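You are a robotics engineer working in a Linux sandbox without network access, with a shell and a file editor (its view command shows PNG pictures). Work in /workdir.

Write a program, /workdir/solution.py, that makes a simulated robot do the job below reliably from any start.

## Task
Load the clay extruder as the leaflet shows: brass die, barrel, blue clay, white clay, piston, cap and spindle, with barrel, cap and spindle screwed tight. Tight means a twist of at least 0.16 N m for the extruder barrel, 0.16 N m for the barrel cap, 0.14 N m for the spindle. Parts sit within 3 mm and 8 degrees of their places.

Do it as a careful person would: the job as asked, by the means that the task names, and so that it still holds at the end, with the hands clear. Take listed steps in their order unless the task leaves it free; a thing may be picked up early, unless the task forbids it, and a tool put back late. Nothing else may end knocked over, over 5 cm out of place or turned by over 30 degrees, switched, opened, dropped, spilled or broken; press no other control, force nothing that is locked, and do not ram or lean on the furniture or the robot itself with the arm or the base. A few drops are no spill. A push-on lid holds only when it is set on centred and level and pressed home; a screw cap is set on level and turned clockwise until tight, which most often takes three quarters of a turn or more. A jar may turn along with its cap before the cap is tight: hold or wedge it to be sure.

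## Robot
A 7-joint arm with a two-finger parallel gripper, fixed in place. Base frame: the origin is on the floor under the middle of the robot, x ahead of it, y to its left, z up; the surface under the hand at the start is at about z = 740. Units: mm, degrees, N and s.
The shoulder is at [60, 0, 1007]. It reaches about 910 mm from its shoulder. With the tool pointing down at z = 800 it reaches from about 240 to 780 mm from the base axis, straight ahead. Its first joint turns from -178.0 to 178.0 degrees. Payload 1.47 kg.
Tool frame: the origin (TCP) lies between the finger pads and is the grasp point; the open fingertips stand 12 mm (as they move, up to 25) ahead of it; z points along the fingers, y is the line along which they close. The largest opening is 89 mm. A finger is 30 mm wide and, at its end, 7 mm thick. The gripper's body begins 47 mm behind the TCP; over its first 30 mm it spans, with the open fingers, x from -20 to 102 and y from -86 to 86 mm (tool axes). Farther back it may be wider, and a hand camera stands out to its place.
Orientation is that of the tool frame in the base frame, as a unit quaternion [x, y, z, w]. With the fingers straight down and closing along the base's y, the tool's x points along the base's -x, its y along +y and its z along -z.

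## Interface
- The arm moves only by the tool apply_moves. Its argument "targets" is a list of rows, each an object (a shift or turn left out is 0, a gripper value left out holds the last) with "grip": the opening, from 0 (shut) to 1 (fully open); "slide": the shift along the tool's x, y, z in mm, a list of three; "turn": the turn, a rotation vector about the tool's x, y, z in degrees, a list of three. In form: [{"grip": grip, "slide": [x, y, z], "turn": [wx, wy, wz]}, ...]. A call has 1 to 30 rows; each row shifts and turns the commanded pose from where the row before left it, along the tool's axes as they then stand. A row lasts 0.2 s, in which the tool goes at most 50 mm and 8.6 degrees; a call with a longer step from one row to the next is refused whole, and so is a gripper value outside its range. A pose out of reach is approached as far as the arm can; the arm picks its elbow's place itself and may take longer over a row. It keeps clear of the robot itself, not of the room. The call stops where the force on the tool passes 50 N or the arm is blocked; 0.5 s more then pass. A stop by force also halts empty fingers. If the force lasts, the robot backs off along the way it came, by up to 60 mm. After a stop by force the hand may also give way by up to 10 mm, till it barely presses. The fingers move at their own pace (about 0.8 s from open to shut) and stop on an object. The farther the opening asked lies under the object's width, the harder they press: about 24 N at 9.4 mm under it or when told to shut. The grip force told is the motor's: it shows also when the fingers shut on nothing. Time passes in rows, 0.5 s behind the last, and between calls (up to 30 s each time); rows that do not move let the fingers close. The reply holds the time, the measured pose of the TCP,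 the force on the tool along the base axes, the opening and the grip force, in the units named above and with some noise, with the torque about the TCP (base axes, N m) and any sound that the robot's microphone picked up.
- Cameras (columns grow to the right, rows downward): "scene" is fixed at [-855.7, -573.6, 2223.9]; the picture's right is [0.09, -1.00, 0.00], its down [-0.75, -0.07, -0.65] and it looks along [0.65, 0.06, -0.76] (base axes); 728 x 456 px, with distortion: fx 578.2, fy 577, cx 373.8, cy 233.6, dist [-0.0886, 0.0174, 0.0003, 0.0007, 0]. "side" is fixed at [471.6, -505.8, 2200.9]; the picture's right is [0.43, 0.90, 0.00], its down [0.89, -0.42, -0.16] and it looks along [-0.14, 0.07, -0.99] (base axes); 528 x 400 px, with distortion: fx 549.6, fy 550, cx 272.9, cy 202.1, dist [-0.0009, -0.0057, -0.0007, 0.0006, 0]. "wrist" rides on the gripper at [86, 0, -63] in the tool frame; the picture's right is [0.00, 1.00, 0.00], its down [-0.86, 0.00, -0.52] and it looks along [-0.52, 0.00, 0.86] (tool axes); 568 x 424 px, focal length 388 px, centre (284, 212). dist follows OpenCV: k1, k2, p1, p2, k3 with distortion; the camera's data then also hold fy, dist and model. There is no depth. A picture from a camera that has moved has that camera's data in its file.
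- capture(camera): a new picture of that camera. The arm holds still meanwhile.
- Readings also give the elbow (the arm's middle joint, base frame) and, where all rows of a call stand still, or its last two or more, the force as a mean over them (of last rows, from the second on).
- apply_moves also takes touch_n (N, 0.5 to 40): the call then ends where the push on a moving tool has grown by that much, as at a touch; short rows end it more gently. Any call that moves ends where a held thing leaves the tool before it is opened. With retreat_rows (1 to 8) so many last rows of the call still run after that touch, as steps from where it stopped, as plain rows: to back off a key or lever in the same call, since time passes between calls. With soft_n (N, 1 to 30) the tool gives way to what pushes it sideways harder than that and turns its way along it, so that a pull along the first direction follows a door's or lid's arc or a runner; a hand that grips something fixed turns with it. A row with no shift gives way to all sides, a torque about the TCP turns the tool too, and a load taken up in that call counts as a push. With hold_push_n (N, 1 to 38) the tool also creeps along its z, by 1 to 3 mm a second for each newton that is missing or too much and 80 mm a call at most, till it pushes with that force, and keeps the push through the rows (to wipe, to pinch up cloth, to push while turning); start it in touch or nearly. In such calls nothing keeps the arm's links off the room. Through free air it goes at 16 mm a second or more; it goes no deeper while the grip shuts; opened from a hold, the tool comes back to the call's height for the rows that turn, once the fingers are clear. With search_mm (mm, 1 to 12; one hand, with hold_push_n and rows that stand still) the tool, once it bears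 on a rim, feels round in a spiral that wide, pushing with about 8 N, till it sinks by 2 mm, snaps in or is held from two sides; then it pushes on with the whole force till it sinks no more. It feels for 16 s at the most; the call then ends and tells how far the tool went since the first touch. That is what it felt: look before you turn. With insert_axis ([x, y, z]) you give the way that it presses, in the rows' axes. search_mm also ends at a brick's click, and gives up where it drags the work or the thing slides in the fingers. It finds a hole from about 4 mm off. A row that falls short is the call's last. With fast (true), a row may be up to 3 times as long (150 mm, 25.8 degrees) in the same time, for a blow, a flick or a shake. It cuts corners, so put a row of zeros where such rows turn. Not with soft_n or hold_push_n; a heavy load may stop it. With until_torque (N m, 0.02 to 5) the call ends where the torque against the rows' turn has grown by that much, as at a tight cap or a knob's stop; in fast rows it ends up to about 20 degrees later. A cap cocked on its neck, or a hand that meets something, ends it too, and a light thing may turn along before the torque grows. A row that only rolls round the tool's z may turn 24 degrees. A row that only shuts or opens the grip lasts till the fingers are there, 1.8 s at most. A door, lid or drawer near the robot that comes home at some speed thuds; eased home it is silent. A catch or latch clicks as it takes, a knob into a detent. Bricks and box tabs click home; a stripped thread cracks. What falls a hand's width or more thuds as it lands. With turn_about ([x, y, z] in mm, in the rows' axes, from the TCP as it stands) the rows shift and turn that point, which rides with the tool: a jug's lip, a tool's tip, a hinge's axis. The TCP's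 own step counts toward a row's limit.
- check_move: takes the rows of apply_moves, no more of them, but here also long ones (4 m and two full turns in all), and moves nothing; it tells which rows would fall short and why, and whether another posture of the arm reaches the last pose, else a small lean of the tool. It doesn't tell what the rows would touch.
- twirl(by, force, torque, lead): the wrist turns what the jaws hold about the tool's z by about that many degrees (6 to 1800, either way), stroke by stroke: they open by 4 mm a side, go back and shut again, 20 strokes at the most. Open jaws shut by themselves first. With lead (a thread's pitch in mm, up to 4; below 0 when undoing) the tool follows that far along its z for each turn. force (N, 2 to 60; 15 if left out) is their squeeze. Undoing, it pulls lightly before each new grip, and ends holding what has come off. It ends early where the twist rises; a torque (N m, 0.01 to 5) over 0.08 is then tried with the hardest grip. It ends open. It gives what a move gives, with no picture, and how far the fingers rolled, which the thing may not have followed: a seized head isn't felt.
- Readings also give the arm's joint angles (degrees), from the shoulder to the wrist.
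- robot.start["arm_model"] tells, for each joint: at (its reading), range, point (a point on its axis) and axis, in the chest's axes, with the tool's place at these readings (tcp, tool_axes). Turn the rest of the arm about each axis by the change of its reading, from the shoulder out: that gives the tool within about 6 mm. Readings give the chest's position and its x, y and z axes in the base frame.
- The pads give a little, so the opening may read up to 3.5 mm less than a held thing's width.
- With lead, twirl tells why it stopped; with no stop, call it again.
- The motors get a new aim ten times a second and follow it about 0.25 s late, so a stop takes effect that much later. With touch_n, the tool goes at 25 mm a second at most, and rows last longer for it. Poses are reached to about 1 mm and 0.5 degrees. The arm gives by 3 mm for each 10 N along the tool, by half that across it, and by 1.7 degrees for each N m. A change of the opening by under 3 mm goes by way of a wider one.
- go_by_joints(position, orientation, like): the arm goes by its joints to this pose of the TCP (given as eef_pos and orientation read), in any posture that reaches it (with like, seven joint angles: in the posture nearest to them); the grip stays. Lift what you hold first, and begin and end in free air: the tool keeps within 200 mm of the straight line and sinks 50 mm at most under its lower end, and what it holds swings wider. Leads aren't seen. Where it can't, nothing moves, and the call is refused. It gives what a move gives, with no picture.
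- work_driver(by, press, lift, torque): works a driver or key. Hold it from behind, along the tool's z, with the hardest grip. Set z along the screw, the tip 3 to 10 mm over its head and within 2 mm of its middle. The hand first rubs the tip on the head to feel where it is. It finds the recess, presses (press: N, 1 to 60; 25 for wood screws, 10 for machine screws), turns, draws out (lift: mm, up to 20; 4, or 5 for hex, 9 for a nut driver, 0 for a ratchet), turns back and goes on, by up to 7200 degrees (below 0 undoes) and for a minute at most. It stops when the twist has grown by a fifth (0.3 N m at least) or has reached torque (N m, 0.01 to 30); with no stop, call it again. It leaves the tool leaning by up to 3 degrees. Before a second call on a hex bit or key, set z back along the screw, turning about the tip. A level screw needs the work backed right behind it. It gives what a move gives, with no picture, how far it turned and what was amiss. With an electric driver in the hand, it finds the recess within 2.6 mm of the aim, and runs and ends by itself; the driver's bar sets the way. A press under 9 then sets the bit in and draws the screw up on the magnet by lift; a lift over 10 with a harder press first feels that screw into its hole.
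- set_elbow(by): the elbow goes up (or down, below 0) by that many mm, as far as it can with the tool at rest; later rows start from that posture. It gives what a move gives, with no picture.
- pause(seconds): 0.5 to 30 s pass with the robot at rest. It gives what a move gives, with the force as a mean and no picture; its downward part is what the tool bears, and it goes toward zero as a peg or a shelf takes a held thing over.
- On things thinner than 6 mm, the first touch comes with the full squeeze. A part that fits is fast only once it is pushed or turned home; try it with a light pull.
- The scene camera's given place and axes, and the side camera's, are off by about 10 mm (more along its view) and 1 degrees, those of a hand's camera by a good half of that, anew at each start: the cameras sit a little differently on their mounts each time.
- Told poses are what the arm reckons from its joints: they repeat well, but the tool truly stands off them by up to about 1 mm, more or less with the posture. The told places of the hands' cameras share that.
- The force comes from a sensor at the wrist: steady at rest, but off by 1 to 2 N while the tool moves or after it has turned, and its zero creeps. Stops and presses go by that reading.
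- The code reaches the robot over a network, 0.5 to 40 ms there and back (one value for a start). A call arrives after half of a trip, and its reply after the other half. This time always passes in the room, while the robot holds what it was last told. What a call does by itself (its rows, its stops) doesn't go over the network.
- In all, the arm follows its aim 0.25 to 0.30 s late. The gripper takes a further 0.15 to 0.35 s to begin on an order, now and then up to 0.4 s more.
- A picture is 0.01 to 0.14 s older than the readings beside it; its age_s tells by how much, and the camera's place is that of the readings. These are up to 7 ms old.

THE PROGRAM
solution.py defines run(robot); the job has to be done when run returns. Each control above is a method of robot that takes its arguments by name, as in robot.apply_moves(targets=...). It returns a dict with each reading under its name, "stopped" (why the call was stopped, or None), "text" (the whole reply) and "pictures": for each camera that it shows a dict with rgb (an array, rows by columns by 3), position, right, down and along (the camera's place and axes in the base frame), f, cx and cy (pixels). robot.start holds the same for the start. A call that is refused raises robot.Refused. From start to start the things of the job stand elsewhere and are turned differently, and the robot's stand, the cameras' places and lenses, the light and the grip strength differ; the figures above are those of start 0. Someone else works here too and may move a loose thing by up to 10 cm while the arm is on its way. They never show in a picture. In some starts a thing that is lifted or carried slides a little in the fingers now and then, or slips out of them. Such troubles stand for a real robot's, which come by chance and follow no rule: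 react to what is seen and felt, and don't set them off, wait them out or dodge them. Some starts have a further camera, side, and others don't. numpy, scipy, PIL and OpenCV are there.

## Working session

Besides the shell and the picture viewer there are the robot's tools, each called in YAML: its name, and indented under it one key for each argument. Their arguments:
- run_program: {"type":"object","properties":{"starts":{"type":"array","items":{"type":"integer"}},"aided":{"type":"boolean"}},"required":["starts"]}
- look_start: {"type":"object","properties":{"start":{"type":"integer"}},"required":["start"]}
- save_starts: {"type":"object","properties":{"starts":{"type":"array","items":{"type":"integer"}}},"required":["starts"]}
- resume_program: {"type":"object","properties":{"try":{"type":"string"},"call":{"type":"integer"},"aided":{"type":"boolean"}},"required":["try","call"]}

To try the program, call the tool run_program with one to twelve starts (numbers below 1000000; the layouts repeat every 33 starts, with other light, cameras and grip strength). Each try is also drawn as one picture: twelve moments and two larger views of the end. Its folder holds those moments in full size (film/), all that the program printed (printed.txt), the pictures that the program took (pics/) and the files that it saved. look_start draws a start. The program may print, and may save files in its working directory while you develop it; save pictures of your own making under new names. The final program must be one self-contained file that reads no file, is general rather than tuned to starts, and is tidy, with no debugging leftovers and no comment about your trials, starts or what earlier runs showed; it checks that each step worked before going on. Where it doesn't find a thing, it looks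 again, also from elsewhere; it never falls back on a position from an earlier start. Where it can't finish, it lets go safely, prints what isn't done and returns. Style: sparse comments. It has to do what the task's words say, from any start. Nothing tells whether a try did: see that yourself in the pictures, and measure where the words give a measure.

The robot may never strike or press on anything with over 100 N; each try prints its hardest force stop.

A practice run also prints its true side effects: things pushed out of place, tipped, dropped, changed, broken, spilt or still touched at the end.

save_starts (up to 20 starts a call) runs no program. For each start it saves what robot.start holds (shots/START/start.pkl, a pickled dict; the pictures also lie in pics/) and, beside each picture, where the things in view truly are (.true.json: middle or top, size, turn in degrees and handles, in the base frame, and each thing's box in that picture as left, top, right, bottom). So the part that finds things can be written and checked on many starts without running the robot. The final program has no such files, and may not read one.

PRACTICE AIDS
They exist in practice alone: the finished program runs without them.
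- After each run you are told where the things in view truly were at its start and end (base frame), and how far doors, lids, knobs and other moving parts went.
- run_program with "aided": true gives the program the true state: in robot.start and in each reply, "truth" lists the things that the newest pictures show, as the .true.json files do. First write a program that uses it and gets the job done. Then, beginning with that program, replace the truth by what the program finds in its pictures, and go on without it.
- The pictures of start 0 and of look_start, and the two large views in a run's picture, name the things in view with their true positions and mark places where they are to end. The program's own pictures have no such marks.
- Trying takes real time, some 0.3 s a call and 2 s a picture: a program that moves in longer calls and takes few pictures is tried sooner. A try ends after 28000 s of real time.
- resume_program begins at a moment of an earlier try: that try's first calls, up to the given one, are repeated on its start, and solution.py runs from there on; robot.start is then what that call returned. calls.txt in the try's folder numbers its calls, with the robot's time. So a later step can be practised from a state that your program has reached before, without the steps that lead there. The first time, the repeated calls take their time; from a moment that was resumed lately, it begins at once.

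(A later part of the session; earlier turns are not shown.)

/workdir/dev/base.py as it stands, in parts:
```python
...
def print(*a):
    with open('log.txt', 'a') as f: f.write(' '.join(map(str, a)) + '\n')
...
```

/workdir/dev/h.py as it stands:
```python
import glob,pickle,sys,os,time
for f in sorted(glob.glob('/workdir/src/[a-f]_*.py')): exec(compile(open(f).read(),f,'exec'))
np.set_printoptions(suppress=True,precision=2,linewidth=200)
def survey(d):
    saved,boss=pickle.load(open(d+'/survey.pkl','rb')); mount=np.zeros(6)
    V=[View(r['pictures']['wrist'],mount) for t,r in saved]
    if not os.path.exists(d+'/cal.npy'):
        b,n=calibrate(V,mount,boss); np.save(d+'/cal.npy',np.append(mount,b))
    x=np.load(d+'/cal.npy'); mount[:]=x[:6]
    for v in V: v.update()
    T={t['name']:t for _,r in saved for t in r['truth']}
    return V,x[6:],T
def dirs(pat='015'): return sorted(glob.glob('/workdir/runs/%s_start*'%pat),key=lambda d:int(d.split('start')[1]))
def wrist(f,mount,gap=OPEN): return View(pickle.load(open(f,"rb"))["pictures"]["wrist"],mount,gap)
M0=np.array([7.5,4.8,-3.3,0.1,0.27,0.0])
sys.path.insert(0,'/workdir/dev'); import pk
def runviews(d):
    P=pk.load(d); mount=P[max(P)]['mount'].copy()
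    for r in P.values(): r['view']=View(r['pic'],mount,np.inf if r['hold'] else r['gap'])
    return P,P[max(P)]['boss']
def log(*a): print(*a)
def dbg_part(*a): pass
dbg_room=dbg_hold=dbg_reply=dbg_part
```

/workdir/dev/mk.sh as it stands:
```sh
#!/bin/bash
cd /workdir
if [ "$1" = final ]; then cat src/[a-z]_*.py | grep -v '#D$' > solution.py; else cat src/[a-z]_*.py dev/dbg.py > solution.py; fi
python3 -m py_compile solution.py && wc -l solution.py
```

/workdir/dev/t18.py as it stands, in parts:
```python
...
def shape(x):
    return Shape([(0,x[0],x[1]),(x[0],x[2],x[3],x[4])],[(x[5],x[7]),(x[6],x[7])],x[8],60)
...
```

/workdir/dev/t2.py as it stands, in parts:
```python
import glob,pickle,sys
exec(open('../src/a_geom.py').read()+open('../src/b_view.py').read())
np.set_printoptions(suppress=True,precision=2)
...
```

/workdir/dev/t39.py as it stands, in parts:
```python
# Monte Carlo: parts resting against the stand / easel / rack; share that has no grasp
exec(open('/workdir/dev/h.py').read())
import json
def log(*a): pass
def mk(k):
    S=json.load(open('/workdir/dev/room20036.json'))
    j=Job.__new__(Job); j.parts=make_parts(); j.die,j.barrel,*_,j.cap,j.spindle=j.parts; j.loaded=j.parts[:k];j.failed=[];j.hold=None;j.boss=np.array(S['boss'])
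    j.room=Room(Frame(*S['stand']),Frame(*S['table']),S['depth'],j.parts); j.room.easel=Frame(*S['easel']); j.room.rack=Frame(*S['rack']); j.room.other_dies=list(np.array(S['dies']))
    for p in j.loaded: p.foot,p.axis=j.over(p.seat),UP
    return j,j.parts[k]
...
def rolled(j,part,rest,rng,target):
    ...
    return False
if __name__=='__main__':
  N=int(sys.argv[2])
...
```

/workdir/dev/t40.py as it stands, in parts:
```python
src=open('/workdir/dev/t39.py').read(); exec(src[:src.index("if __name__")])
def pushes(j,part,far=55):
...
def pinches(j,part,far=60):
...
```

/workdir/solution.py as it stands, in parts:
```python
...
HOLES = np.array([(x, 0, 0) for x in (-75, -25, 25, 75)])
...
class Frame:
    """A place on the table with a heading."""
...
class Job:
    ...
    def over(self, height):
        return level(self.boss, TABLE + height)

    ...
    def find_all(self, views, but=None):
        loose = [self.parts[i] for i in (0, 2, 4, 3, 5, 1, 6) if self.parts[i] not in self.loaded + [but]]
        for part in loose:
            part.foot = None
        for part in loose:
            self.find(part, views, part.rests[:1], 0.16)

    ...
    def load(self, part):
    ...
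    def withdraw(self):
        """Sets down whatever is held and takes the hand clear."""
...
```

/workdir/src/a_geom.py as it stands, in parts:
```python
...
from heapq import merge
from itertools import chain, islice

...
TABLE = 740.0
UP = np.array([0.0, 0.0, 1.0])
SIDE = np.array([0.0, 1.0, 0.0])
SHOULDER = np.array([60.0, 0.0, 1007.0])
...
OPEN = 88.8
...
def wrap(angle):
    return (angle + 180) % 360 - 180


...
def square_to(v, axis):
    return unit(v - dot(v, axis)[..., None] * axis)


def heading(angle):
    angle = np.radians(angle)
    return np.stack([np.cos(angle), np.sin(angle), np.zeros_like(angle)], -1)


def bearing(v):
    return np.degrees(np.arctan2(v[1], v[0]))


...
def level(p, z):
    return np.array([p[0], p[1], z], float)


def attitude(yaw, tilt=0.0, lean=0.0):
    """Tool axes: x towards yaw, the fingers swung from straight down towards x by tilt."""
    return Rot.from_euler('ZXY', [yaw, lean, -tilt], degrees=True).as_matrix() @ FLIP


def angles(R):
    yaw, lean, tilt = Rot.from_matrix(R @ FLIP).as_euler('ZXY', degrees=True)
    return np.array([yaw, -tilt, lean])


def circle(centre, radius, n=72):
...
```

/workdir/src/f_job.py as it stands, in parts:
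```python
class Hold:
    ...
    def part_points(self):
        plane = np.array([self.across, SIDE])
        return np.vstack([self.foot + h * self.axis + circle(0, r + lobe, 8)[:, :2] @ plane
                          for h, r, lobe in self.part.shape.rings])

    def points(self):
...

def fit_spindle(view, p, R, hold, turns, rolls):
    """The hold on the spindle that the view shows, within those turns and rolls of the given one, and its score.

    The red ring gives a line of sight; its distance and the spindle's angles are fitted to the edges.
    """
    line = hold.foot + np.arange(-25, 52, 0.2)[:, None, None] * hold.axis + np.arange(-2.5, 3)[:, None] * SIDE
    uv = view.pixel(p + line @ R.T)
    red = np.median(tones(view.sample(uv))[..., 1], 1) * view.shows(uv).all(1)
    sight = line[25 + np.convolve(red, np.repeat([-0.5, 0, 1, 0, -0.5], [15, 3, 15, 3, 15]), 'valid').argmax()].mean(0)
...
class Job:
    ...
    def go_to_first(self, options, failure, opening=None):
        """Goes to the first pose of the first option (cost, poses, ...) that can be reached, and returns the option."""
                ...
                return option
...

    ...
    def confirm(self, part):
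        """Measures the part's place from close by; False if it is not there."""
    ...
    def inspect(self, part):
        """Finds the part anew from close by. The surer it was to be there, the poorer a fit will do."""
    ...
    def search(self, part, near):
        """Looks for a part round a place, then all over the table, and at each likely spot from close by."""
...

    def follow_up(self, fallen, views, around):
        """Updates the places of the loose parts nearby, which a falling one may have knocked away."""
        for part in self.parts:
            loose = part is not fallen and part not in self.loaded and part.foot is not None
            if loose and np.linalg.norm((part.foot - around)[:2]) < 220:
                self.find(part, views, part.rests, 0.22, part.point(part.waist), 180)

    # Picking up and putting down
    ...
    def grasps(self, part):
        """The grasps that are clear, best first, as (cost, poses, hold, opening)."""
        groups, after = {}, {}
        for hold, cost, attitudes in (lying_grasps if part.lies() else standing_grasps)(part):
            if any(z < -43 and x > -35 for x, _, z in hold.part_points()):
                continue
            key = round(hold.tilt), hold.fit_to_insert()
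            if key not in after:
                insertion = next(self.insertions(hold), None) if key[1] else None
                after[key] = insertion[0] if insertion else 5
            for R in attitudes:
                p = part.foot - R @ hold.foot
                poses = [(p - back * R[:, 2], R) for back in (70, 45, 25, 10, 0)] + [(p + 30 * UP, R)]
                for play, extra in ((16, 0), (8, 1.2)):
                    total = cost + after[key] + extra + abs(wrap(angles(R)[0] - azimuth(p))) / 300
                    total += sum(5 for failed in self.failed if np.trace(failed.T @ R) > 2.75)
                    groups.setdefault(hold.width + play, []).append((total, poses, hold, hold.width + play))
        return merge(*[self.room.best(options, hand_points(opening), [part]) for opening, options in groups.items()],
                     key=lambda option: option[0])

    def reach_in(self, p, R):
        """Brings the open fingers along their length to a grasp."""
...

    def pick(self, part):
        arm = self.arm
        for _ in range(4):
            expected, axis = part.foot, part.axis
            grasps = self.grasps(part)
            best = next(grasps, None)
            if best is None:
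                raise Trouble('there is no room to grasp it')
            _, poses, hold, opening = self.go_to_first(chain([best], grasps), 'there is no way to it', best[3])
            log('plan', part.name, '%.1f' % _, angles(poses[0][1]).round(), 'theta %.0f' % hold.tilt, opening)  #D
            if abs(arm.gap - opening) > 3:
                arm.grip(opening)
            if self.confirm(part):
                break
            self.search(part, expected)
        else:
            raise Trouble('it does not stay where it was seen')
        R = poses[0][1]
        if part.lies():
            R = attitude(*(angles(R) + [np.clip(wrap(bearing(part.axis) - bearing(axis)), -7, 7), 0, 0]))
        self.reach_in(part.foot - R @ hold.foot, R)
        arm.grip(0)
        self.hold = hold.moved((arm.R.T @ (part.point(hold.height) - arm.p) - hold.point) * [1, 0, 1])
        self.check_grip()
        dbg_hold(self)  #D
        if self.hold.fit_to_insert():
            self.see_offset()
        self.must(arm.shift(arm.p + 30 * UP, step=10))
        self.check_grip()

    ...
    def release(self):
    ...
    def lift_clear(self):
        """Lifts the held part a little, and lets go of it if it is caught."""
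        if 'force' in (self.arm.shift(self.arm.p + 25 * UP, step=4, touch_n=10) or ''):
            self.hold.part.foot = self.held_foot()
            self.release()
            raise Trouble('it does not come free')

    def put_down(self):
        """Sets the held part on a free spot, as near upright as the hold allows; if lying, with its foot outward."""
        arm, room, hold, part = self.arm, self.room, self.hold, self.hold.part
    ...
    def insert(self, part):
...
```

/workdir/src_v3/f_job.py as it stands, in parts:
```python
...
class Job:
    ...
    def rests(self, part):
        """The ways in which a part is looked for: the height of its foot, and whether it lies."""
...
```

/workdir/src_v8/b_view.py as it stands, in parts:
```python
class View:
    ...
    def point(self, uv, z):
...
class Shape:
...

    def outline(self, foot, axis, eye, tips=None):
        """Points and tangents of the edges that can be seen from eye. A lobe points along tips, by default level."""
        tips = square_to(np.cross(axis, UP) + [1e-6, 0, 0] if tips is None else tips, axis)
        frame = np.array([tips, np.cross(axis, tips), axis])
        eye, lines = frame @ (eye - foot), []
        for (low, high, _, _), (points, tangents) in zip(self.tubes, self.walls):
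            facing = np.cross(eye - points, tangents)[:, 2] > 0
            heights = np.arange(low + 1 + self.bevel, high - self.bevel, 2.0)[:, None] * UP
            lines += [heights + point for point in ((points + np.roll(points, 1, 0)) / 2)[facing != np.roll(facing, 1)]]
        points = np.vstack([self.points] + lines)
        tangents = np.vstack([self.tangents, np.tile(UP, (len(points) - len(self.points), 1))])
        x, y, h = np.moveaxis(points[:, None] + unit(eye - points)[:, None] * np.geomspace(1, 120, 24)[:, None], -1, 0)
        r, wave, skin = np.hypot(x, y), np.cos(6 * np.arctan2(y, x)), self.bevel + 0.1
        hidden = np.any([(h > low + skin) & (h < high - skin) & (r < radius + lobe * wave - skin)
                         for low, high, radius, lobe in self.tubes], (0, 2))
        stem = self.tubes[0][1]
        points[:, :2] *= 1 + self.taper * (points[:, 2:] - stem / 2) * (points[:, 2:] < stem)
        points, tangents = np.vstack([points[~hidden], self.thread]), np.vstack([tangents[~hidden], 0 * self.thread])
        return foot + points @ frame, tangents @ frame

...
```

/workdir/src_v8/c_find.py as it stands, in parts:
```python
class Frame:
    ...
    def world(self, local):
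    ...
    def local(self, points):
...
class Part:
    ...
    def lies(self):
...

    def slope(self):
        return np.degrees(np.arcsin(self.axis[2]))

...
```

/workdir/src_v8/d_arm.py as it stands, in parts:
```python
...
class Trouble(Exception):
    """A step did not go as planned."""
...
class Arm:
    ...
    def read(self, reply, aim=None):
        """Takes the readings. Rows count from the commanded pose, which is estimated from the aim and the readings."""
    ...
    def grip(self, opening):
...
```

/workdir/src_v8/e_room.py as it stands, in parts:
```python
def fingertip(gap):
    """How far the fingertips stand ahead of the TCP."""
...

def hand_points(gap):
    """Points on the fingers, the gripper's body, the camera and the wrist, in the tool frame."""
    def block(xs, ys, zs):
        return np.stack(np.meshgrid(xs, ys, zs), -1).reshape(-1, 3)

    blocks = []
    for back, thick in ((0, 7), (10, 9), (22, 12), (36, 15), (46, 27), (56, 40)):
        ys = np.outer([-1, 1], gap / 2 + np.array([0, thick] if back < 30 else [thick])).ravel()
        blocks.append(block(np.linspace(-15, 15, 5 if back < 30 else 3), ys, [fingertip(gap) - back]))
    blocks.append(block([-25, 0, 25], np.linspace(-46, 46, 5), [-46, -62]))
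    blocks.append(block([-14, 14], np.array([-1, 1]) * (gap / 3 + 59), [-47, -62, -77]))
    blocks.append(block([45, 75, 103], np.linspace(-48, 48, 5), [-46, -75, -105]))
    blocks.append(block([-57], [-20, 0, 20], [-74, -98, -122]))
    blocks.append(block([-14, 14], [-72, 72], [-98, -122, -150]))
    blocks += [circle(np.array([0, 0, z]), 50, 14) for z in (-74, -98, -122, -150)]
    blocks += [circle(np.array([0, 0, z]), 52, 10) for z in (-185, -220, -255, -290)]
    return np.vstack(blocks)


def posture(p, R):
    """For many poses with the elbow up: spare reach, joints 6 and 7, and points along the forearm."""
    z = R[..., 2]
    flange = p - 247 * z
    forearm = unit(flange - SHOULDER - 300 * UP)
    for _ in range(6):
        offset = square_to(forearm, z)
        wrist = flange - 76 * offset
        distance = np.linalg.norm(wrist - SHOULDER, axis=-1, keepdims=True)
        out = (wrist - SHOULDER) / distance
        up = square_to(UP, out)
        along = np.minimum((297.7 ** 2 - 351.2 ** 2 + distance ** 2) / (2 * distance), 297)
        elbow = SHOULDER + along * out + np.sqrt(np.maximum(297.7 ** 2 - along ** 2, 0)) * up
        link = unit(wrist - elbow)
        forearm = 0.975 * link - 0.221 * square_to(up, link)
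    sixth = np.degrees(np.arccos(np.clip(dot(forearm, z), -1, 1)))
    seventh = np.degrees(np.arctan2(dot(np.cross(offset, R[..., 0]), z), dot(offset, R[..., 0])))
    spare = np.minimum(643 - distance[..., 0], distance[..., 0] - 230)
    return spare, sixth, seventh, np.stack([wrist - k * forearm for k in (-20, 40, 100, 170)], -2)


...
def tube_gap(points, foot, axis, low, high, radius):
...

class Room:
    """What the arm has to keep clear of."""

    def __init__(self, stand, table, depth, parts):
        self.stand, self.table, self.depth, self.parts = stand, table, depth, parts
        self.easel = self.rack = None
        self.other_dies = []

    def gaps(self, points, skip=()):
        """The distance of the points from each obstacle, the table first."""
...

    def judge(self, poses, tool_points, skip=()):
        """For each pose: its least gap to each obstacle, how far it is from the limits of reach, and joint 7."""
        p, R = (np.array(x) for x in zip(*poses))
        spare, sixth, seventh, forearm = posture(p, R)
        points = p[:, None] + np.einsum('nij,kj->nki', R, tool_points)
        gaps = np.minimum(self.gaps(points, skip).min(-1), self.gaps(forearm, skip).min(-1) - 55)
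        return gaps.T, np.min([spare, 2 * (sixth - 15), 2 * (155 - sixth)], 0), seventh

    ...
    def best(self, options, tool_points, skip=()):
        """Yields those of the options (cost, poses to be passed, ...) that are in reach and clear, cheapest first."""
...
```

```bash
cd /workdir; python3 - <<'E'
import sys; sys.path.insert(0,'/workdir/dev'); from ed import ed
ed('a_geom.py','from itertools import chain, islice','from itertools import chain, islice, product')
ed('b_view.py','''    def outline(self, foot, axis, eye, tips=None):''','''    def hull(self, foot, axis, side):
        """A few points round each ring; side is square to the axis."""
        plane = np.array([np.cross(axis, side), side])
        return np.vstack([foot + h * axis + circle(0, r + lobe, 8)[:, :2] @ plane for h, r, lobe in self.rings])

    def outline(self, foot, axis, eye, tips=None):''')
ed('c_find.py','''    def slope(self):
''','''    def hull(self):
        return self.shape.hull(self.foot, self.axis, square_to(UP if self.lies() else SIDE, self.axis))

    def slope(self):
''')
ed('e_room.py','''class Room:
''','''def part_gap(points, part):
    return np.min([tube_gap(points, part.foot, part.axis, low, high, r + lobe)
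                   for low, high, r, lobe in part.shape.tubes], 0)


class Room:
''','''        for part in self.parts:
            if part.foot is not None and part not in skip:
                gaps.append(np.min([tube_gap(points, part.foot, part.axis, low, high, r + lobe)
                                    for low, high, r, lobe in part.shape.tubes], 0))
''','''        gaps += [part_gap(points, part) for part in self.parts if part.foot is not None and part not in skip]
''','''    def judge(self, poses, tool_points, skip=()):''','''    def way_out(self, part):
        """The shift along the table that best takes a part into the open."""
        shifts = 65 * heading(np.arange(0, 360, 15))
        stations = np.multiply.outer([0.06, 0.15, 0.3, 0.6, 1], shifts)
        gaps = self.gaps(part.hull() + stations[:, :, None], [part])[1:].min((0, 3))
        ends = part.point(part.waist) + shifts
        space = np.minimum(np.minimum(gaps[-1], 45), self.table.local(ends)[:, 0] - 50)
        stretch = np.abs(np.linalg.norm((ends - SHOULDER)[:, :2], axis=1) - 550)
        return shifts[np.argmax(space + 15 * np.minimum(gaps.min(0), 0) - stretch / 10)]

    def judge(self, poses, tool_points, skip=()):''')
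ed('d_arm.py' if 'def hand_points' in open('/workdir/src/d_arm.py').read() else 'e_room.py','''def posture(p, R):''','''def meets_palm(points):
    return any(z < -43 and x > -35 for x, _, z in points)


def posture(p, R):''')
ed('f_job.py','''        plane = np.array([self.across, SIDE])
        return np.vstack([self.foot + h * self.axis + circle(0, r + lobe, 8)[:, :2] @ plane
                          for h, r, lobe in self.part.shape.rings])
''','''        return self.part.shape.hull(self.foot, self.axis, SIDE)
''','''def fit_spindle(view''','''def pinches(part):
    """Low grips from any side, good enough to slide a part along the table, as (cost, p, R, opening)."""
    length = 2 * min(part.waist, part.shape.length - part.waist)
    for yaw in range(0, 360, 10):
        endwise = abs(part.axis @ heading(yaw + 90))
        sidewise = np.linalg.norm(np.cross(part.axis, heading(yaw + 90)))
        opening = 4 * round((part.width * sidewise + length * endwise) / 4) + 10
        hand = hand_points(opening)
        for tilt, short in product((0, 20, -20, 35, -35, 50, 60), (-6, 0, 5)) if opening < OPEN else ():
            R = attitude(yaw, tilt)
            tips = part.point(part.waist) - short * np.sign(tilt) * heading(yaw)
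            p = level(tips - fingertip(opening) * R[:, 2], TABLE + 4 - (hand @ R[2]).min())
            if part_gap(p + hand @ R.T, part).min() > 2 and not meets_palm((part.hull() - p) @ R):
                yield abs(tilt) / 40 + (short + 6) ** 2 / 40 + 4 * endwise * sidewise, p, R, opening


def approach(p, R):
    return [(p - back * R[:, 2], R) for back in (70, 45, 25, 10, 0)]


def fit_spindle(view''','''            if any(z < -43 and x > -35 for x, _, z in hold.part_points()):''','''            if meets_palm(hold.part_points()):''',
'''                poses = [(p - back * R[:, 2], R) for back in (70, 45, 25, 10, 0)] + [(p + 30 * UP, R)]
''','''                poses = approach(p, R) + [(p + 30 * UP, R)]
''','''                    total += sum(5 for failed in self.failed if np.trace(failed.T @ R) > 2.75)
                    groups.setdefault(hold.width + play, []).append((total, poses, hold, hold.width + play))
        return merge(*[self.room.best(options, hand_points(opening), [part]) for opening, options in groups.items()],
                     key=lambda option: option[0])
''','''                    options.append((total + self.doubt(R), poses, hold, hold.width + play))
        return self.clear_grips(options, part)

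    def doubt(self, R):
        return sum(5 for failed in self.failed if np.trace(failed.T @ R) > 2.75)

    def clear_grips(self, options, part):
        """Those of the options (cost, poses, ..., opening) that are clear, best first."""
        groups = {}
        for option in options:
            groups.setdefault(option[-1], []).append(option)
        return merge(*[self.room.best(group, hand_points(opening), [part]) for opening, group in groups.items()],
                     key=lambda option: option[0])
''','''        groups, after = {}, {}
''','''        options, after = [], {}
''','''    def pick(self, part):
''','''    def drag_out(self, part):
        """Slides a part that cannot be grasped where it is into the open."""
        arm, shift = self.arm, self.room.way_out(part)
        options = [(cost + self.doubt(R), approach(p, R) + [(p + t * shift, R) for t in (0.3, 0.6, 1)], p, opening)
                   for cost, p, R, opening in pinches(part)]
        arm.grip(part.width / 2)
        _, poses, p, opening = self.go_to_first(self.clear_grips(options, part), 'there is no room to grasp it')
        log('drag', part.name, '%.1f' % _, angles(poses[0][1]).round(), opening, shift)  #D
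        arm.grip(opening)
        self.reach_in(p, poses[0][1])
        arm.grip(0)
        arm.shift(p + shift, step=5, touch_n=10)
        part.foot = part.foot + level(arm.p - p, 0)
        self.release()
        self.find_again(part)

    def pick(self, part):
''','''                raise Trouble('there is no room to grasp it')
''','''                self.drag_out(part)
                continue
''','''        self.release()
        waist = part.point(part.waist)
        if not self.inspect(part):
            self.search(part, waist)
''','''        self.release()
        self.find_again(part)
''','''    def follow_up(self''','''    def find_again(self, part):
        waist = part.point(part.waist)
        if not self.inspect(part):
            self.search(part, waist)

    def follow_up(self''')
E
cat > dev/t41.py <<'E'
src=open('/workdir/dev/t39.py').read(); exec(src[:src.index("if __name__")])
def drag(j,part):
    shift=j.room.way_out(part)
    options=[(cost,approach(p,R)+[(p+t*shift,R) for t in (.3,.6,1)],p,o) for cost,p,R,o in pinches(part)]
    g=next(j.clear_grips(options,part),None)
    if g is None: return None
    f=part.foot; part.foot=f+shift; ok=next(j.grasps(part),None) is not None; part.foot=f
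    return round(float(g[0]),1),(angles(g[1][0][1])[:2]-[j.room.stand.yaw,0]).round().astype(int).tolist(),g[3],int(wrap(bearing(shift)-j.room.stand.yaw)),ok
if __name__=='__main__':
  N=int(sys.argv[2]); where=sys.argv[3]
  for k in map(int,sys.argv[1].split(',')):
    j,part=mk(k)
    for rest in part.rests[:3]:
        if k==0 and rest[1]==22: rest=part.rests[3]
        rng=np.random.default_rng(1); bad=[]; n=0; t0=time.time(); A=B=0
        while n<N:
            r=j.room; target={'s':r.stand.world([25,0,0]),'e':r.easel.world([0,rng.uniform(-200,200),0]),'r':r.rack.origin}[where if where!='x' else rng.choice(['e','r'])]
            if not rolled(j,part,rest,rng,target): continue
            n+=1
            if next(j.grasps(part),None) is None:
                t1=time.time(); b=drag(j,part); A+=b is not None; B+=bool(b and b[-1])
                bad.append((j.room.stand.local(part.point(part.waist))[:2].round().astype(int).tolist(),b))
        print(part.name,rest,'%d/%d no grasp; drag %d, then grasp %d'%(len(bad),n,A,B),'%.0fs'%(time.time()-t0),'\n    ',bad[:5],[b for b in bad[5:] if not (b[1] and b[1][-1])],flush=True)
E
export OMP_NUM_THREADS=1 OPENBLAS_NUM_THREADS=1; (python3 dev/t41.py 6,2,1 24 s > /tmp/a.txt 2>&1 &  python3 dev/t41.py 0,5,4 24 s > /tmp/b.txt 2>&1; wait); cat /tmp/a.txt /tmp/b.txt
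```

```text
spindle (0, 23) 3/24 no grasp; drag 3, then grasp 3 23s 
     [([2, -53], (6.9, [65, 60], 54, -135, True)), ([-22, 39], (6.7, [-35, 60], 58, 105, True)), ([-16, -52], (5.9, [-105, -35], 58, -120, True))] []
spindle (15, 4.6) 6/24 no grasp; drag 5, then grasp 5 34s 
     [([-1, -53], (6.2, [-115, -35], 58, -135, True)), ([220, 3], None), ([-11, 60], (7.9, [-25, 60], 62, 120, True)), ([-40, 31], (6.0, [-45, 60], 58, 105, True)), ([-26, 48], (5.8, [-215, -35], 58, 105, True))] []
spindle (-90, 88.1) 7/24 no grasp; drag 7, then grasp 7 12s 
     [([-35, 13], (5.9, [-35, 60], 62, 120, True)), ([-25, -30], (4.6, [-135, -35], 62, -105, True)), ([-37, 2], (7.0, [25, 60], 62, -135, True)), ([-37, 13], (5.7, [-25, 60], 62, 105, True)), ([-33, -17], (5.7, [35, 60], 62, -105, True))] []
blue clay (90, 0) 6/24 no grasp; drag 6, then grasp 6 26s 
     [([-16, 1], (12.1, [-25, 60], 42, 150, True)), ([-16, -24], (7.2, [35, 60], 42, -120, True)), ([-17, 10], (10.0, [-25, 60], 42, 120, True)), ([-16, -16], (9.6, [25, 60], 42, -120, True)), ([-21, -16], (7.6, [35, 60], 42, -105, True))] []
blue clay (0, 15.7) 11/24 no grasp; drag 10, then grasp 10 16s 
     [([-21, 3], (11.0, [-35, 60], 42, 135, True)), ([10, -52], (7.0, [-105, -35], 50, -150, True)), ([-21, -28], (6.5, [35, 60], 38, -120, True)), ([1, 52], (6.4, [125, -35], 46, 135, True)), ([-21, -26], (7.3, [45, 60], 42, -105, True))] [([-19, -4], None)]
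barrel (90, 0) 0/24 no grasp; drag 0, then grasp 0 7s 
     [] []
barrel (-3, 26.5) 0/24 no grasp; drag 0, then grasp 0 8s 
     [] []
barrel (-90, 104.4) 0/24 no grasp; drag 0, then grasp 0 3s 
     [] []
brass die (35, 6.5) 13/24 no grasp; drag 13, then grasp 13 14s 
     [([-19, -4], (10.5, [15, 50], 46, -150, True)), ([12, -50], (7.8, [65, 50], 46, -150, True)), ([-19, -33], (7.6, [55, 50], 42, -120, True)), ([-8, 48], (6.3, [-55, 35], 42, 120, True)), ([-17, -37], (6.7, [35, 50], 42, -120, True))] []
brass die (90, 0) 6/24 no grasp; drag 6, then grasp 6 21s 
     [([-18, 2], (9.6, [-15, 50], 46, 150, True)), ([-18, -25], (5.9, [35, 50], 46, -120, True)), ([-20, -8], (8.2, [15, 50], 46, -150, True)), ([-18, -17], (8.2, [25, 60], 46, -120, True)), ([-22, -15], (6.7, [25, 50], 46, -120, True))] []
brass die (-90, 24) 10/24 no grasp; drag 10, then grasp 10 17s 
     [([-18, 2], (9.4, [-15, 50], 46, 135, True)), ([13, -50], (6.6, [-105, -35], 46, -150, True)), ([-18, -25], (5.9, [35, 50], 46, -120, True)), ([13, 51], (6.2, [-75, 35], 46, 150, True)), ([-18, -31], (5.1, [45, 50], 46, -120, True))] []
cap (90, 0) 0/24 no grasp; drag 0, then grasp 0 23s 
     [] []
cap (-90, 29.4) 0/24 no grasp; drag 0, then grasp 0 7s 
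     [] []
cap (0, 26) 14/24 no grasp; drag 14, then grasp 14 24s 
     [([-43, 19], (4.5, [135, -35], 38, 105, True)), ([11, -52], (6.0, [55, 60], 66, -150, True)), ([-35, -35], (4.4, [-145, -35], 38, -105, True)), ([-3, 54], (5.6, [125, -35], 50, 135, True)), ([17, -71], (4.1, [-125, -35], 42, -165, True))] []
piston (90, 0) 7/24 no grasp; drag 7, then grasp 7 27s 
     [([-16, 1], (12.4, [-25, 60], 42, 150, True)), ([-16, -24], (7.3, [35, 60], 42, -120, True)), ([-16, -34], (5.2, [45, 60], 42, -120, True)), ([-18, 7], (10.8, [-25, 60], 42, 150, True)), ([-16, -16], (9.7, [25, 60], 42, -120, True))] []
piston (0, 16) 11/24 no grasp; drag 11, then grasp 11 17s 
     [([-20, 3], (11.5, [-35, 60], 38, 135, True)), ([11, -51], (7.2, [-105, -35], 50, -150, True)), ([-19, -26], (7.1, [35, 60], 34, -120, True)), ([13, 51], (9.7, [-75, 50], 46, 150, True)), ([-18, -30], (6.8, [45, 60], 38, -120, True))] []
```

```bash
cd /workdir; cat > dev/mkres.py <<'E'
# appends a harness that takes up a try at part k with a known room: mkres.py RUN k x y
import sys,json,re,os
run,k=sys.argv[1],int(sys.argv[2]); near=[float(x) for x in sys.argv[3:5]]+[760]
if run.endswith('20036'): S=json.load(open('/workdir/dev/room20036.json'))
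else:
    exec(open('/workdir/dev/h.py').read()); P=pk.load(run); last=P[max(P)]; boss=last['boss']
    l=[l for l in open('/workdir/runs/'+run+'/log.txt') if l.startswith('room')][0]; n=[float(x) for x in re.findall(r'-?\d+\.?\d*',l)]
    table=Frame(boss-n[2]*heading(n[1]),n[1]); rack=Frame(np.array(n[12:15]),n[15])
    S=dict(mount=last['mount'].tolist(),boss=boss.tolist(),stand=(boss.tolist(),n[0]),table=(table.origin.tolist(),n[1]),depth=n[5],easel=(table.world([n[6],n[7],0]).tolist(),n[9]),rack=(n[12:15],n[15]),dies=rack.world(HOLES).tolist())
open('/workdir/solution.py','a').write('''
S=%r
def run(robot):
    j=Job(robot); j.mount[:]=S['mount']; j.boss=np.array(S['boss']); k=%d
    j.room=Room(Frame(*S['stand']),Frame(*S['table']),S['depth'],j.parts); j.room.easel=Frame(*S['easel']); j.room.rack=Frame(*S['rack']); j.room.other_dies=list(np.array(S['dies']))
    j.loaded=j.parts[:k]
    for p in j.loaded: p.foot,p.axis=j.over(p.seat),UP
    try:
        if k<6: j.find_all(j.survey(),j.parts[k])
        j.search(j.parts[k],np.array(%r))
        j.load(j.parts[k])
    except Exception: log('FAILED', __import__('traceback').format_exc())
    j.withdraw()
'''%(S,k,near))
E
dev/mk.sh && python3 dev/mkres.py 043_start20036 6 504 573 && python3 -m py_compile solution.py
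```

```text
1664 solution.py
```

resume_program:
  try: "043_start20036"
  call: 246
  aided: true

```text
start 20036: the program ran to its end; ended at 887 s after 148 calls; force stops 0; side effects: none; picture: runs/044_start20036/film.png
truly, at the start (base frame, mm): brass die middle [242.0, 619.0, 774.0], turned -26.0 degrees; blue clay slug middle [614.0, 218.0, 753.0], turned 4.0 degrees; white clay slug middle [417.0, 445.0, 753.0], turned -148.0 degrees; piston middle [441.0, 527.0, 751.0], turned -34.0 degrees; extruder barrel middle [292.0, 400.0, 792.0], turned -167.0 degrees; barrel cap middle [430.0, 300.0, 755.0], turned -130.0 degrees; spindle middle [519.0, 661.0, 763.0], turned -78.0 degrees; black die middle [286.0, 597.0, 774.0], turned -26.0 degrees; die rack middle [264.0, 608.0, 758.0], turned -26.0 degrees; steel die middle [197.0, 642.0, 774.0], turned -26.0 degrees
truly, at the end (base frame, mm): brass die middle [478.0, 415.0, 812.0], turned -135.0 degrees; blue clay slug middle [477.0, 413.0, 837.0], turned 29.0 degrees; white clay slug middle [478.0, 414.0, 864.0], turned -178.0 degrees; piston middle [477.0, 413.0, 889.0], turned -99.0 degrees; extruder barrel middle [477.0, 414.0, 853.0], turned 178.0 degrees; barrel cap middle [477.0, 414.0, 906.0], turned -96.0 degrees; spindle middle [477.0, 413.0, 945.0], turned 1.0 degrees; black die middle [286.0, 597.0, 774.0], turned -26.0 degrees
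```

```bash
cd /workdir; grep -v '^   \. ' runs/044_start20036/log.txt | cut -c1-200; grep -A14 '^drag' runs/044_start20036/log.txt | cut -c1-190
```

```text
find spindle [(0.3, 180, ([438.1, 416.6, 784.1])), (0.2, 75, ([506.8, 458.7, 756. ])), (0.2, 90, ([499.5, 460.2, 763. ])), (0.18, 75, ([440. , 396.4, 756. ]))]
  TRUE spindle [437.0, 416.0, 784.0] tilt 180 yaw -22.0 err [1.1 0.6 0.1] 
find spindle [(0.2, 180, ([432.8, 415.3, 784.1])), (0.16, 180, ([444.6, 418.6, 784.1])), (0.16, 90, ([453.7, 406.6, 763. ])), (0.15, 75, ([450.3, 407.9, 756. ]))]
  TRUE spindle [437.0, 416.0, 784.0] tilt 180 yaw -22.0 err [-4.2 -0.7  0.1] 
drag spindle 4.2 [180. -35.   0.] 62 [-56.3  32.5   0. ]
find spindle [(0.17, 180, ([379.3, 453. , 784.1])), (0.11, 75, ([397.2, 446.3, 756. ])), (0.1, 75, ([400.3, 445.5, 756. ])), (0.1, 90, ([393.8, 441.5, 763. ]))]
find spindle [(0.36, 180, ([381.4, 448. , 784.1])), (0.13, 90, ([467.9, 430.7, 763. ])), (0.13, 90, ([478.4, 450.5, 763. ])), (0.13, 75, ([480.9, 448.4, 756. ]))]
  TRUE spindle [380.0, 448.0, 784.0] tilt 180 yaw -22.0 err [ 1.4 -0.   0.1] 
find spindle [(0.17, 180, ([379.8, 453.3, 784.1])), (0.11, 75, ([400.7, 445. , 756. ])), (0.11, 75, ([400.7, 444.9, 756. ])), (0.1, 90, ([392.5, 446.1, 763. ]))]
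  TRUE spindle [380.0, 448.0, 784.0] tilt 180 yaw -22.0 err [-0.2  5.3  0.1] 
plan spindle 8.5 [165. -30.   0.] theta 150 26
confirm spindle 0.41 [-0.1 -5.6  0. ]
  TRUE spindle [380.0, 448.0, 784.0] tilt 180 yaw -22.0 err [-0.3 -0.3  0.1] 
  HOLD spindle [380.0, 448.0, 784.0] tilt 180 mine 179.7 err(tool) [ 0.1 -0.2 -0.2] off axis [-98.   34.5]
put down spindle [583.3 172.7 765.9] [-0.4  0.9  0. ]
find spindle [(0.34, 75, ([572.7, 211.2, 756. ])), (0.16, 90, ([573. , 206.2, 763. ])), (0.08, 180, ([568.4, 239.1, 784.1])), (0.02, 180, ([546.8, 213.4, 784.1]))]
  TRUE spindle [572.0, 211.0, 755.0] tilt 75 yaw 172.0 err [0.7 0.1 1. ] 22.6
plan spindle 10.3 [-75.  15.   0.] theta -60 67
confirm spindle 0.33 [-0.5 -0.5  0. ]
  TRUE spindle [572.0, 211.0, 755.0] tilt 75 yaw 172.0 err [ 0.2 -0.4  1. ] 22.6
  HOLD spindle [572.0, 211.0, 755.0] tilt 75 mine 75.1 err(tool) [ 0.7  0.1 -0.9] off axis [  94.  -202.5]
see_offset spindle 0.24 [0.  0.2 0. ] turn -0.1 roll 1.2/-0.0 [ 0.3 -0.  -0.2]
  HOLD spindle [572.0, 211.0, 755.0] tilt 75 mine 75.2 err(tool) [ 0.8  0.3 -0.9] off axis [  94.  -202.5]
see_swing 0.28 [ 4.2 -0.1 -4.4] turn 4.6
  HOLD spindle [476.0, 415.0, 1004.0] tilt 5 mine 4.8 err(tool) [0.8 0.5 0.3] off axis [-2.   1.5]
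see_swing 0.28 [ 4.1 -0.1 -4.6] turn 4.7
  HOLD spindle [484.0, 420.0, 965.0] tilt 0 mine 0.4 err(tool) [ 0.1  0.3 -1.1] off axis [6.  6.5]
felt spindle -0.5 True
  HOLD spindle [484.0, 420.0, 965.0] tilt 0 mine 0.4 err(tool) [ 0.5  0.3 -0.8] off axis [6.  6.5]
see_swing 0.27 [ 4.4  0.  -3.9] turn 4.7
  HOLD spindle [477.0, 413.0, 961.0] tilt 0 mine 0.2 err(tool) [ 0.1  0.8 -0.2] off axis [-1.  -0.5]
peck [0. 0. 0.] [-1.3  0.3  0. ] depth 3.9 
twirl 1060.0 7 down 10.5 None
twirl 363.0 5 down 12.8 the twist at the wrist rose to the torque asked for
mounted spindle [-0.2  0.2  0.5] edges 0.31 like 0.88
  TRUE spindle [477.0, 413.0, 945.0] tilt 0 yaw 1.0 err [1.  0.5 0. ] 
drag spindle 4.2 [180. -35.   0.] 62 [-56.3  32.5   0. ]
   . #25 t566 [381.  415.3 826.6] [-179.8  -35.    -0.2] F [-0.7  0.8 -1.8] gap 62.4 j [ 43  17  17 126 -67  38 -65]   
   . #26 t570 [421.7 415.2 768.8] [179.9 -35.   -0. ] F [0.  0.2 0.2] gap 62.4 j [ 45  28  10 120 -76  33 -60]   
   . #27 t572 [421.4 415.3 769.1] [-180.   -35.    -0.1] F [-0.3  0.   0. ] gap 51.2 j [ 45  28  10 120 -76  33 -60]   
   . #28 t575 [364.5 447.1 769.2] [-180.   -35.2   -0.1] F [ 0.8 -0.8  3. ] gap 51.2 j [ 51  28  14 120 -73  39 -56]   
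   . #29 t576 [364.9 447.3 768.7] [179.9 -35.2  -0.1] F [0.  0.  0.2] gap 66.9 j [ 51  28  14 120 -73  39 -56]   
   . #30 t578 [330.1 447.1 816.9] [-180.   -35.2   -0.1] F [0.4 0.1 0. ] gap 66.9 j [ 51  20  18 124 -65  42 -60]   
   . #31 t580 [334.2 448.5 926. ] [153.7 -29.7  -0. ] F [0.2 0.2 0. ] gap 88.8 j [ 51  16  21 108 -39  68 -64]   
   . #32 t582 [343.2 449.7 927.4] [108.5 -20.2  -0.2] F [ 0.2 -0.3  1.1] gap 88.8 j [ 50  26  17  89 -21  82 -36]   
   . #33 t582 [343.  450.  927.3] [108.5 -20.3  -0.1] F [ 0.  -0.3  0.8] gap 88.8 j [ 50  26  17  89 -21  82 -36]  {'out of reach, approached as far as the arm can': 'row 1'} OUTOFREACH
   . #34 t584 [350.4 450.7 926.9] [ 63.1 -11.    0. ] F [-0.1 -0.4  1.3] gap 88.8 j [47 24 13 91 -6 77 -2]   
   . #35 t586 [358.1 452.3 926.5] [17.5 -1.1 -0.1] F [-0.1 -0.4  1.3] gap 88.8 j [ 49  16   8 103  -2  62  40]   
   . #36 t588 [366.2 453.7 926.5] [-28.   8.  -0.] F [ 0.1 -0.3  1.3] gap 88.8 j [ 57  16   2 103 -10  60  92]   
   . #37 t590 [371.6 455.  868.3] [-60.2  15.   -0.1] F [ 0.1 -0.2  1.2] gap 88.8 j [ 65  27  -5  97 -12  64 126]   
   . #38 picture 7
```

View /workdir/runs/044_start20036/film.png

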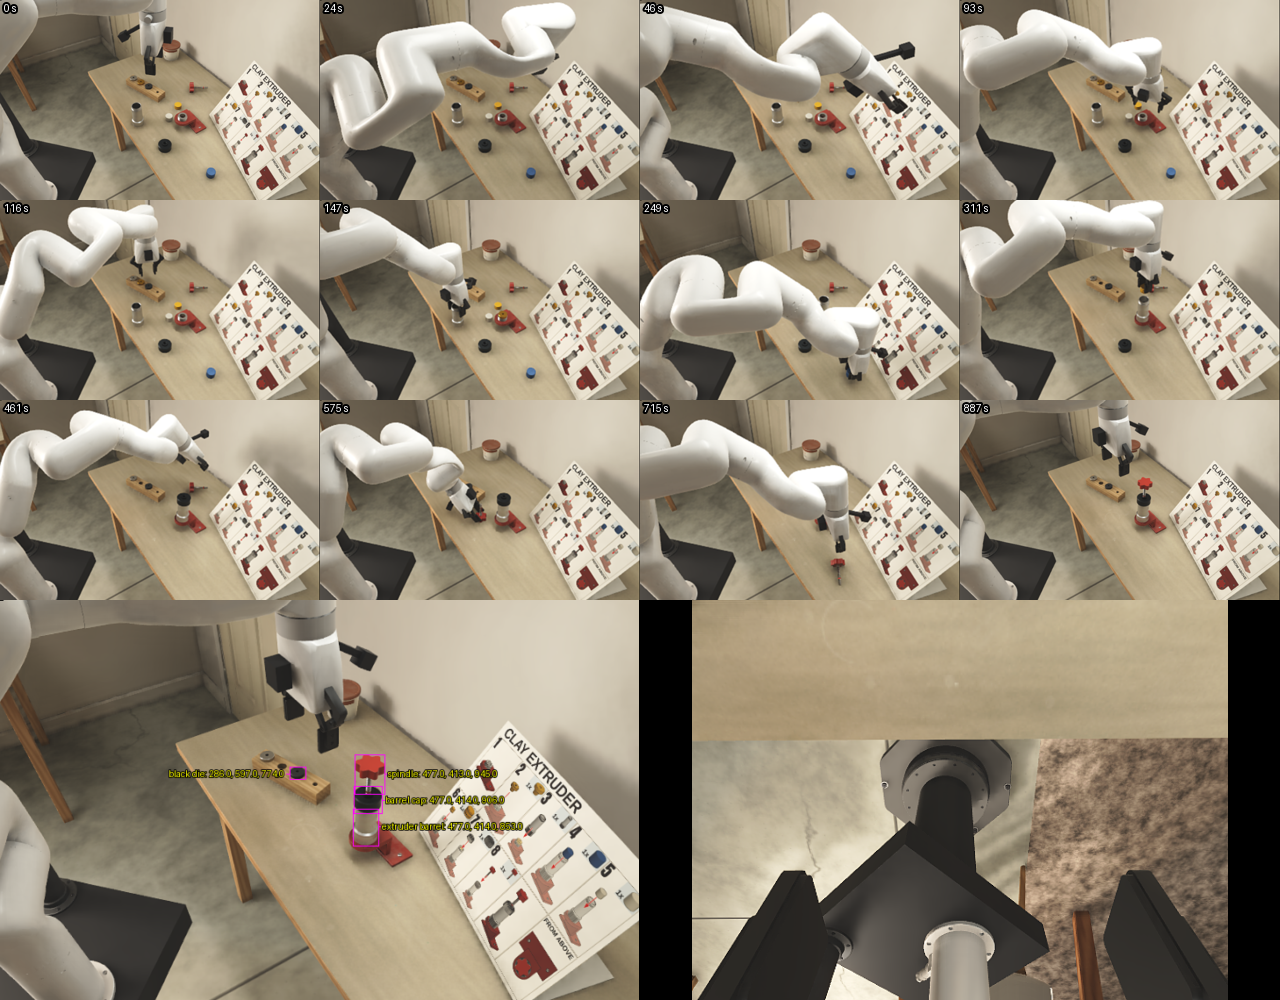

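```bash
cd /workdir; python3 - <<'E'
import sys; sys.path.insert(0,'/workdir/dev'); from ed import ed
ed('f_job.py','''        arm, shift = self.arm, self.room.way_out(part)
''','''        arm, expected, shift = self.arm, part.point(part.waist), self.room.way_out(part)
''','''        arm.grip(opening)
        self.reach_in(p, poses[0][1])
''','''        arm.grip(opening)
        if self.confirm(part):
            p = p + level(part.point(part.waist) - expected, 0)
        self.reach_in(p, poses[0][1])
''')
E
grep -n -A16 'SLIP blue' runs/042_start25/log.txt | cut -c1-170; grep -v '^   \. ' runs/042_start25/log.txt | grep -A8 'SLIP blue' | cut -c1-200; wc -l runs/042_start25/calls.txt
export OMP_NUM_THREADS=1 OPENBLAS_NUM_THREADS=1; (timeout 100 python3 dev/t41.py 6,1 12 x > /tmp/a.txt 2>&1 &  timeout 100 python3 dev/t41.py 2,5 12 x > /tmp/b.txt 2>&1; wait); cat /tmp/a.txt /tmp/b.txt
```

```text
488 runs/042_start25/calls.txt
spindle (0, 23) 1/12 no grasp; drag 0, then grasp 0 14s 
     [([16, 373], None)] []
spindle (15, 4.6) 1/12 no grasp; drag 0, then grasp 0 14s 
     [([16, 372], None)] []
spindle (-90, 88.1) 0/12 no grasp; drag 0, then grasp 0 4s 
     [] []
barrel (90, 0) 0/12 no grasp; drag 0, then grasp 0 6s 
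     [] []
barrel (-3, 26.5) 1/12 no grasp; drag 0, then grasp 0 7s 
     [([29, 354], None)] []
barrel (-90, 104.4) 0/12 no grasp; drag 0, then grasp 0 2s 
     [] []
blue clay (90, 0) 1/12 no grasp; drag 1, then grasp 1 14s 
     [([-62, 304], (8.0, [5, 50], 42, -120, True))] []
blue clay (0, 15.7) 6/12 no grasp; drag 5, then grasp 5 14s 
     [([-37, 202], (4.7, [15, 0], 50, -105, True)), ([18, 338], None), ([8, 53], (7.7, [125, -35], 50, 150, True)), ([47, 295], (5.5, [15, 20], 50, -30, True)), ([50, 259], (8.2, [15, 20], 50, -30, True))] []
cap (90, 0) 0/12 no grasp; drag 0, then grasp 0 12s 
     [] []
cap (-90, 29.4) 0/12 no grasp; drag 0, then grasp 0 4s 
     [] []
cap (0, 26) 3/12 no grasp; drag 3, then grasp 3 10s 
     [([-41, 195], (4.0, [15, 0], 58, -105, True)), ([27, 341], (4.9, [15, 20], 42, -30, True)), ([51, 260], (7.7, [15, 20], 66, -30, True))] []
```

```bash
cd /workdir; grep -v '^   \. ' runs/042_start25/log.txt | grep -E 'SLIP|TROUBLE|find blue|TRUE blue' | head -30 | cut -c1-200; grep -n -A14 'SLIP barrel' runs/042_start25/log.txt | cut -c1-150;  grep -n -B6 -m1 'TROUBLE blue' runs/042_start25/log.txt | cut -c1-150; grep -n '^room' runs/042_start25/log.txt
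```

```text
find blue clay [(0.52, 0, ([453.5, 358. , 753.5])), (0.09, 0, ([603.1, 110.1, 753.5])), (0.09, 0, ([648.6,  60.9, 753.5])), (0.03, 0, ([ 828.4, -243. ,  753.5]))]
  TRUE blue clay [453.0, 359.0, 753.0] tilt 0 yaw -33.0 err [ 0.5 -1.   0.5] 
SLIP brass die at [341.3 516.  904.8] row 1 of 17
TROUBLE brass die the held thing left the tool
find blue clay [(0.24, 90, ([456.1, 356.2, 755.7])), (0.02, 90, ([324. , 248.1, 755.7])), (0.02, 90, ([321.3, 295.3, 755.7])), (0.0, 0, ([617.1, 438.4, 753.5]))]
  TRUE blue clay [453.0, 359.0, 753.0] tilt 0 yaw -33.0 err [ 3.1 -2.8  2.7] -14.4
SLIP barrel at [513.4 415.6 960.8] row 4 of 8
TROUBLE barrel the held thing left the tool
find blue clay [(0.25, 0, ([473.5, 298. , 753.5])), (0.12, 90, ([472.3, 298.6, 755.7])), (0.05, 90, ([402.3, 424. , 755.7])), (0.02, 90, ([338.4, 238.5, 755.7]))]
  TRUE blue clay [474.0, 298.0, 753.0] tilt 0 yaw 106.0 err [-0.5 -0.   0.5] 
TROUBLE blue clay there is no room to grasp it
find blue clay [(0.38, 0, ([473.3, 297.6, 753.5])), (0.2, 90, ([471.4, 296.8, 755.7])), (0.0, 0, ([572.3, 125.2, 753.5])), (0.0, 0, ([326.3, 200. , 753.5]))]
  TRUE blue clay [474.0, 298.0, 753.0] tilt 0 yaw 106.0 err [-0.7 -0.4  0.5] 
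find blue clay [(0.45, 0, ([473.4, 297.9, 753.5])), (0.17, 90, ([471.8, 297.7, 755.7]))]
  TRUE blue clay [474.0, 298.0, 753.0] tilt 0 yaw 106.0 err [-0.6 -0.1  0.5] 
TROUBLE blue clay there is no room to grasp it
find blue clay [(0.39, 0, ([473.4, 297.5, 753.5])), (0.2, 90, ([471.9, 295.9, 755.7])), (0.0, 0, ([572.1, 125.3, 753.5])), (0.0, 0, ([614.7, 409.2, 753.5]))]
  TRUE blue clay [474.0, 298.0, 753.0] tilt 0 yaw 106.0 err [-0.6 -0.5  0.5] 
find blue clay [(0.44, 0, ([473.7, 297.9, 753.5])), (0.17, 90, ([471.9, 297.4, 755.7]))]
  TRUE blue clay [474.0, 298.0, 753.0] tilt 0 yaw 106.0 err [-0.3 -0.1  0.5] 
TROUBLE blue clay there is no room to grasp it
find blue clay [(0.39, 0, ([473.3, 297.8, 753.5])), (0.2, 90, ([471.4, 296.8, 755.7])), (0.0, 0, ([572. , 124.6, 753.5])), (0.0, 0, ([614.6, 409.4, 753.5]))]
  TRUE blue clay [474.0, 298.0, 753.0] tilt 0 yaw 106.0 err [-0.7 -0.2  0.5] 
find blue clay [(0.42, 0, ([473.3, 297.9, 753.5])), (0.17, 90, ([471.3, 297.1, 755.7]))]
  TRUE blue clay [474.0, 298.0, 753.0] tilt 0 yaw 106.0 err [-0.7 -0.1  0.5] 
TROUBLE blue clay there is no room to grasp it
find blue clay [(0.39, 0, ([473.4, 297.9, 753.5])), (0.2, 90, ([472. , 296.1, 755.7])), (0.0, 0, ([572.4, 125.6, 753.5])), (0.0, 0, ([614.7, 409.5, 753.5]))]
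  TRUE blue clay [474.0, 298.0, 753.0] tilt 0 yaw 106.0 err [-0.6 -0.1  0.5] 
find blue clay [(0.42, 0, ([473.6, 298. , 753.5])), (0.17, 90, ([471.7, 296.9, 755.7]))]
  TRUE blue clay [474.0, 298.0, 753.0] tilt 0 yaw 106.0 err [-0.4 -0.   0.5] 
186:SLIP barrel at [513.4 415.6 960.8] row 4 of 8
187-   . #141 t228 [515.8 378.4 961.3] [39.9  8.   0.4] F [0.  0.  0.1] gap 0.0 j [44 18 -5 97  2 57 -2]   
188-TROUBLE barrel the held thing left the tool
189-   . #142 t229 [515.7 378.3 961.2] [39.9  8.   0.4] F [0.  0.  0.1] gap 16.0 j [44 18 -5 97  2 57 -2]   
190-   . #143 t231 [ 509.5  372.  1020.5] [39.9  8.   0.4] F [0.  0.1 0. ] gap 16.0 j [43 14 -4 92  2 66 -1]   
191-   . #144 t232 [516.5 309.5 991.6] [33.8  0.2 -0.3] F [0.  0.1 0.1] gap 88.9 j [40 15 -7 94  2 71 -1]   
192-   . #145 picture 36
193-mounted barrel [ 6.4 -1.  14. ] edges 0.12 like 0.72
194-   . #146 t235 [ 518.7  326.8 1011.7] [-7.3  7.  -0.2] F [0.3 0.1 0.2] gap 88.9 j [46 13 -9 95 -3 67 45]   
195-   . #147 t236 [ 520.2  341.3 1027.6] [-41.3  12.5  -0.1] F [ 0.1 -0.3  0.1] gap 88.9 j [ 51  18 -12  86  -9  75  84]   
196-   . #148 t238 [ 520.3  355.6 1044.2] [-75.1  18.1   0.1] F [ 0.4  0.1 -0.1] gap 88.9 j [ 56  31 -19  63  -7  94 114]   
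197-   . #149 t239 [ 520.3  355.7 1044. ] [-75.1  18.1   0. ] F [ 0.3 -0.1  0.1] gap 88.9 j [ 56  32 -19  63  -7  94 114]  {'out of reach, approached 
198-   . #150 picture 37
199-   . #151 t241 [ 527.2  375.9 1043.8] [-14.1  18.   -0.3] F [ 0.3 -0.2  0.1] gap 88.9 j [ 53  16 -10  88 -13  67  62]   
200-   . #152 t243 [ 532.9  394.  1043.5] [39.7 18.2  0.3] F [0.1 0.1 0. ] gap 88.9 j [42 13 -3 94  1 55  0]   
305-   . #231 t541 [511.9 307.8 955.8] [-71.3   0.1  -0.2] F [0.1 0.2 0.3] gap 60.8 j [ 58  17 -28  99   8  66 100]   
306-   . #232 t543 [513.8 308.5 973.5] [-18.3   0.3  -0.2] F [0.  0.2 0.2] gap 88.9 j [ 52  16 -20  97   6  68  49]   
307-   . #233 t545 [516.5 309.6 990.8] [34.1  0.1 -0. ] F [-0.2  0.2 -0.4] gap 88.9 j [ 46  15 -14  94   4  71  -2]   
308-   . #234 picture 50
309-mounted barrel [-0.1  0.2 -0.7] edges 0.35 like 0.91
310-  TRUE barrel [513.0, 308.0, 853.0] tilt 0 yaw 64.0 err [-0.1 -0.8 -0.5] 
311:TROUBLE blue clay there is no room to grasp it
67:room 45.0 45.0 [200.  -0.  74.] 562.0 easel (([ 309.7, -191.3,    0. ]), (36.5)) [ 0.3 -1.2] rack (([361.8, 499.9, 740. ]), (141.0)) [362.0, 501.0, 758.0]
```

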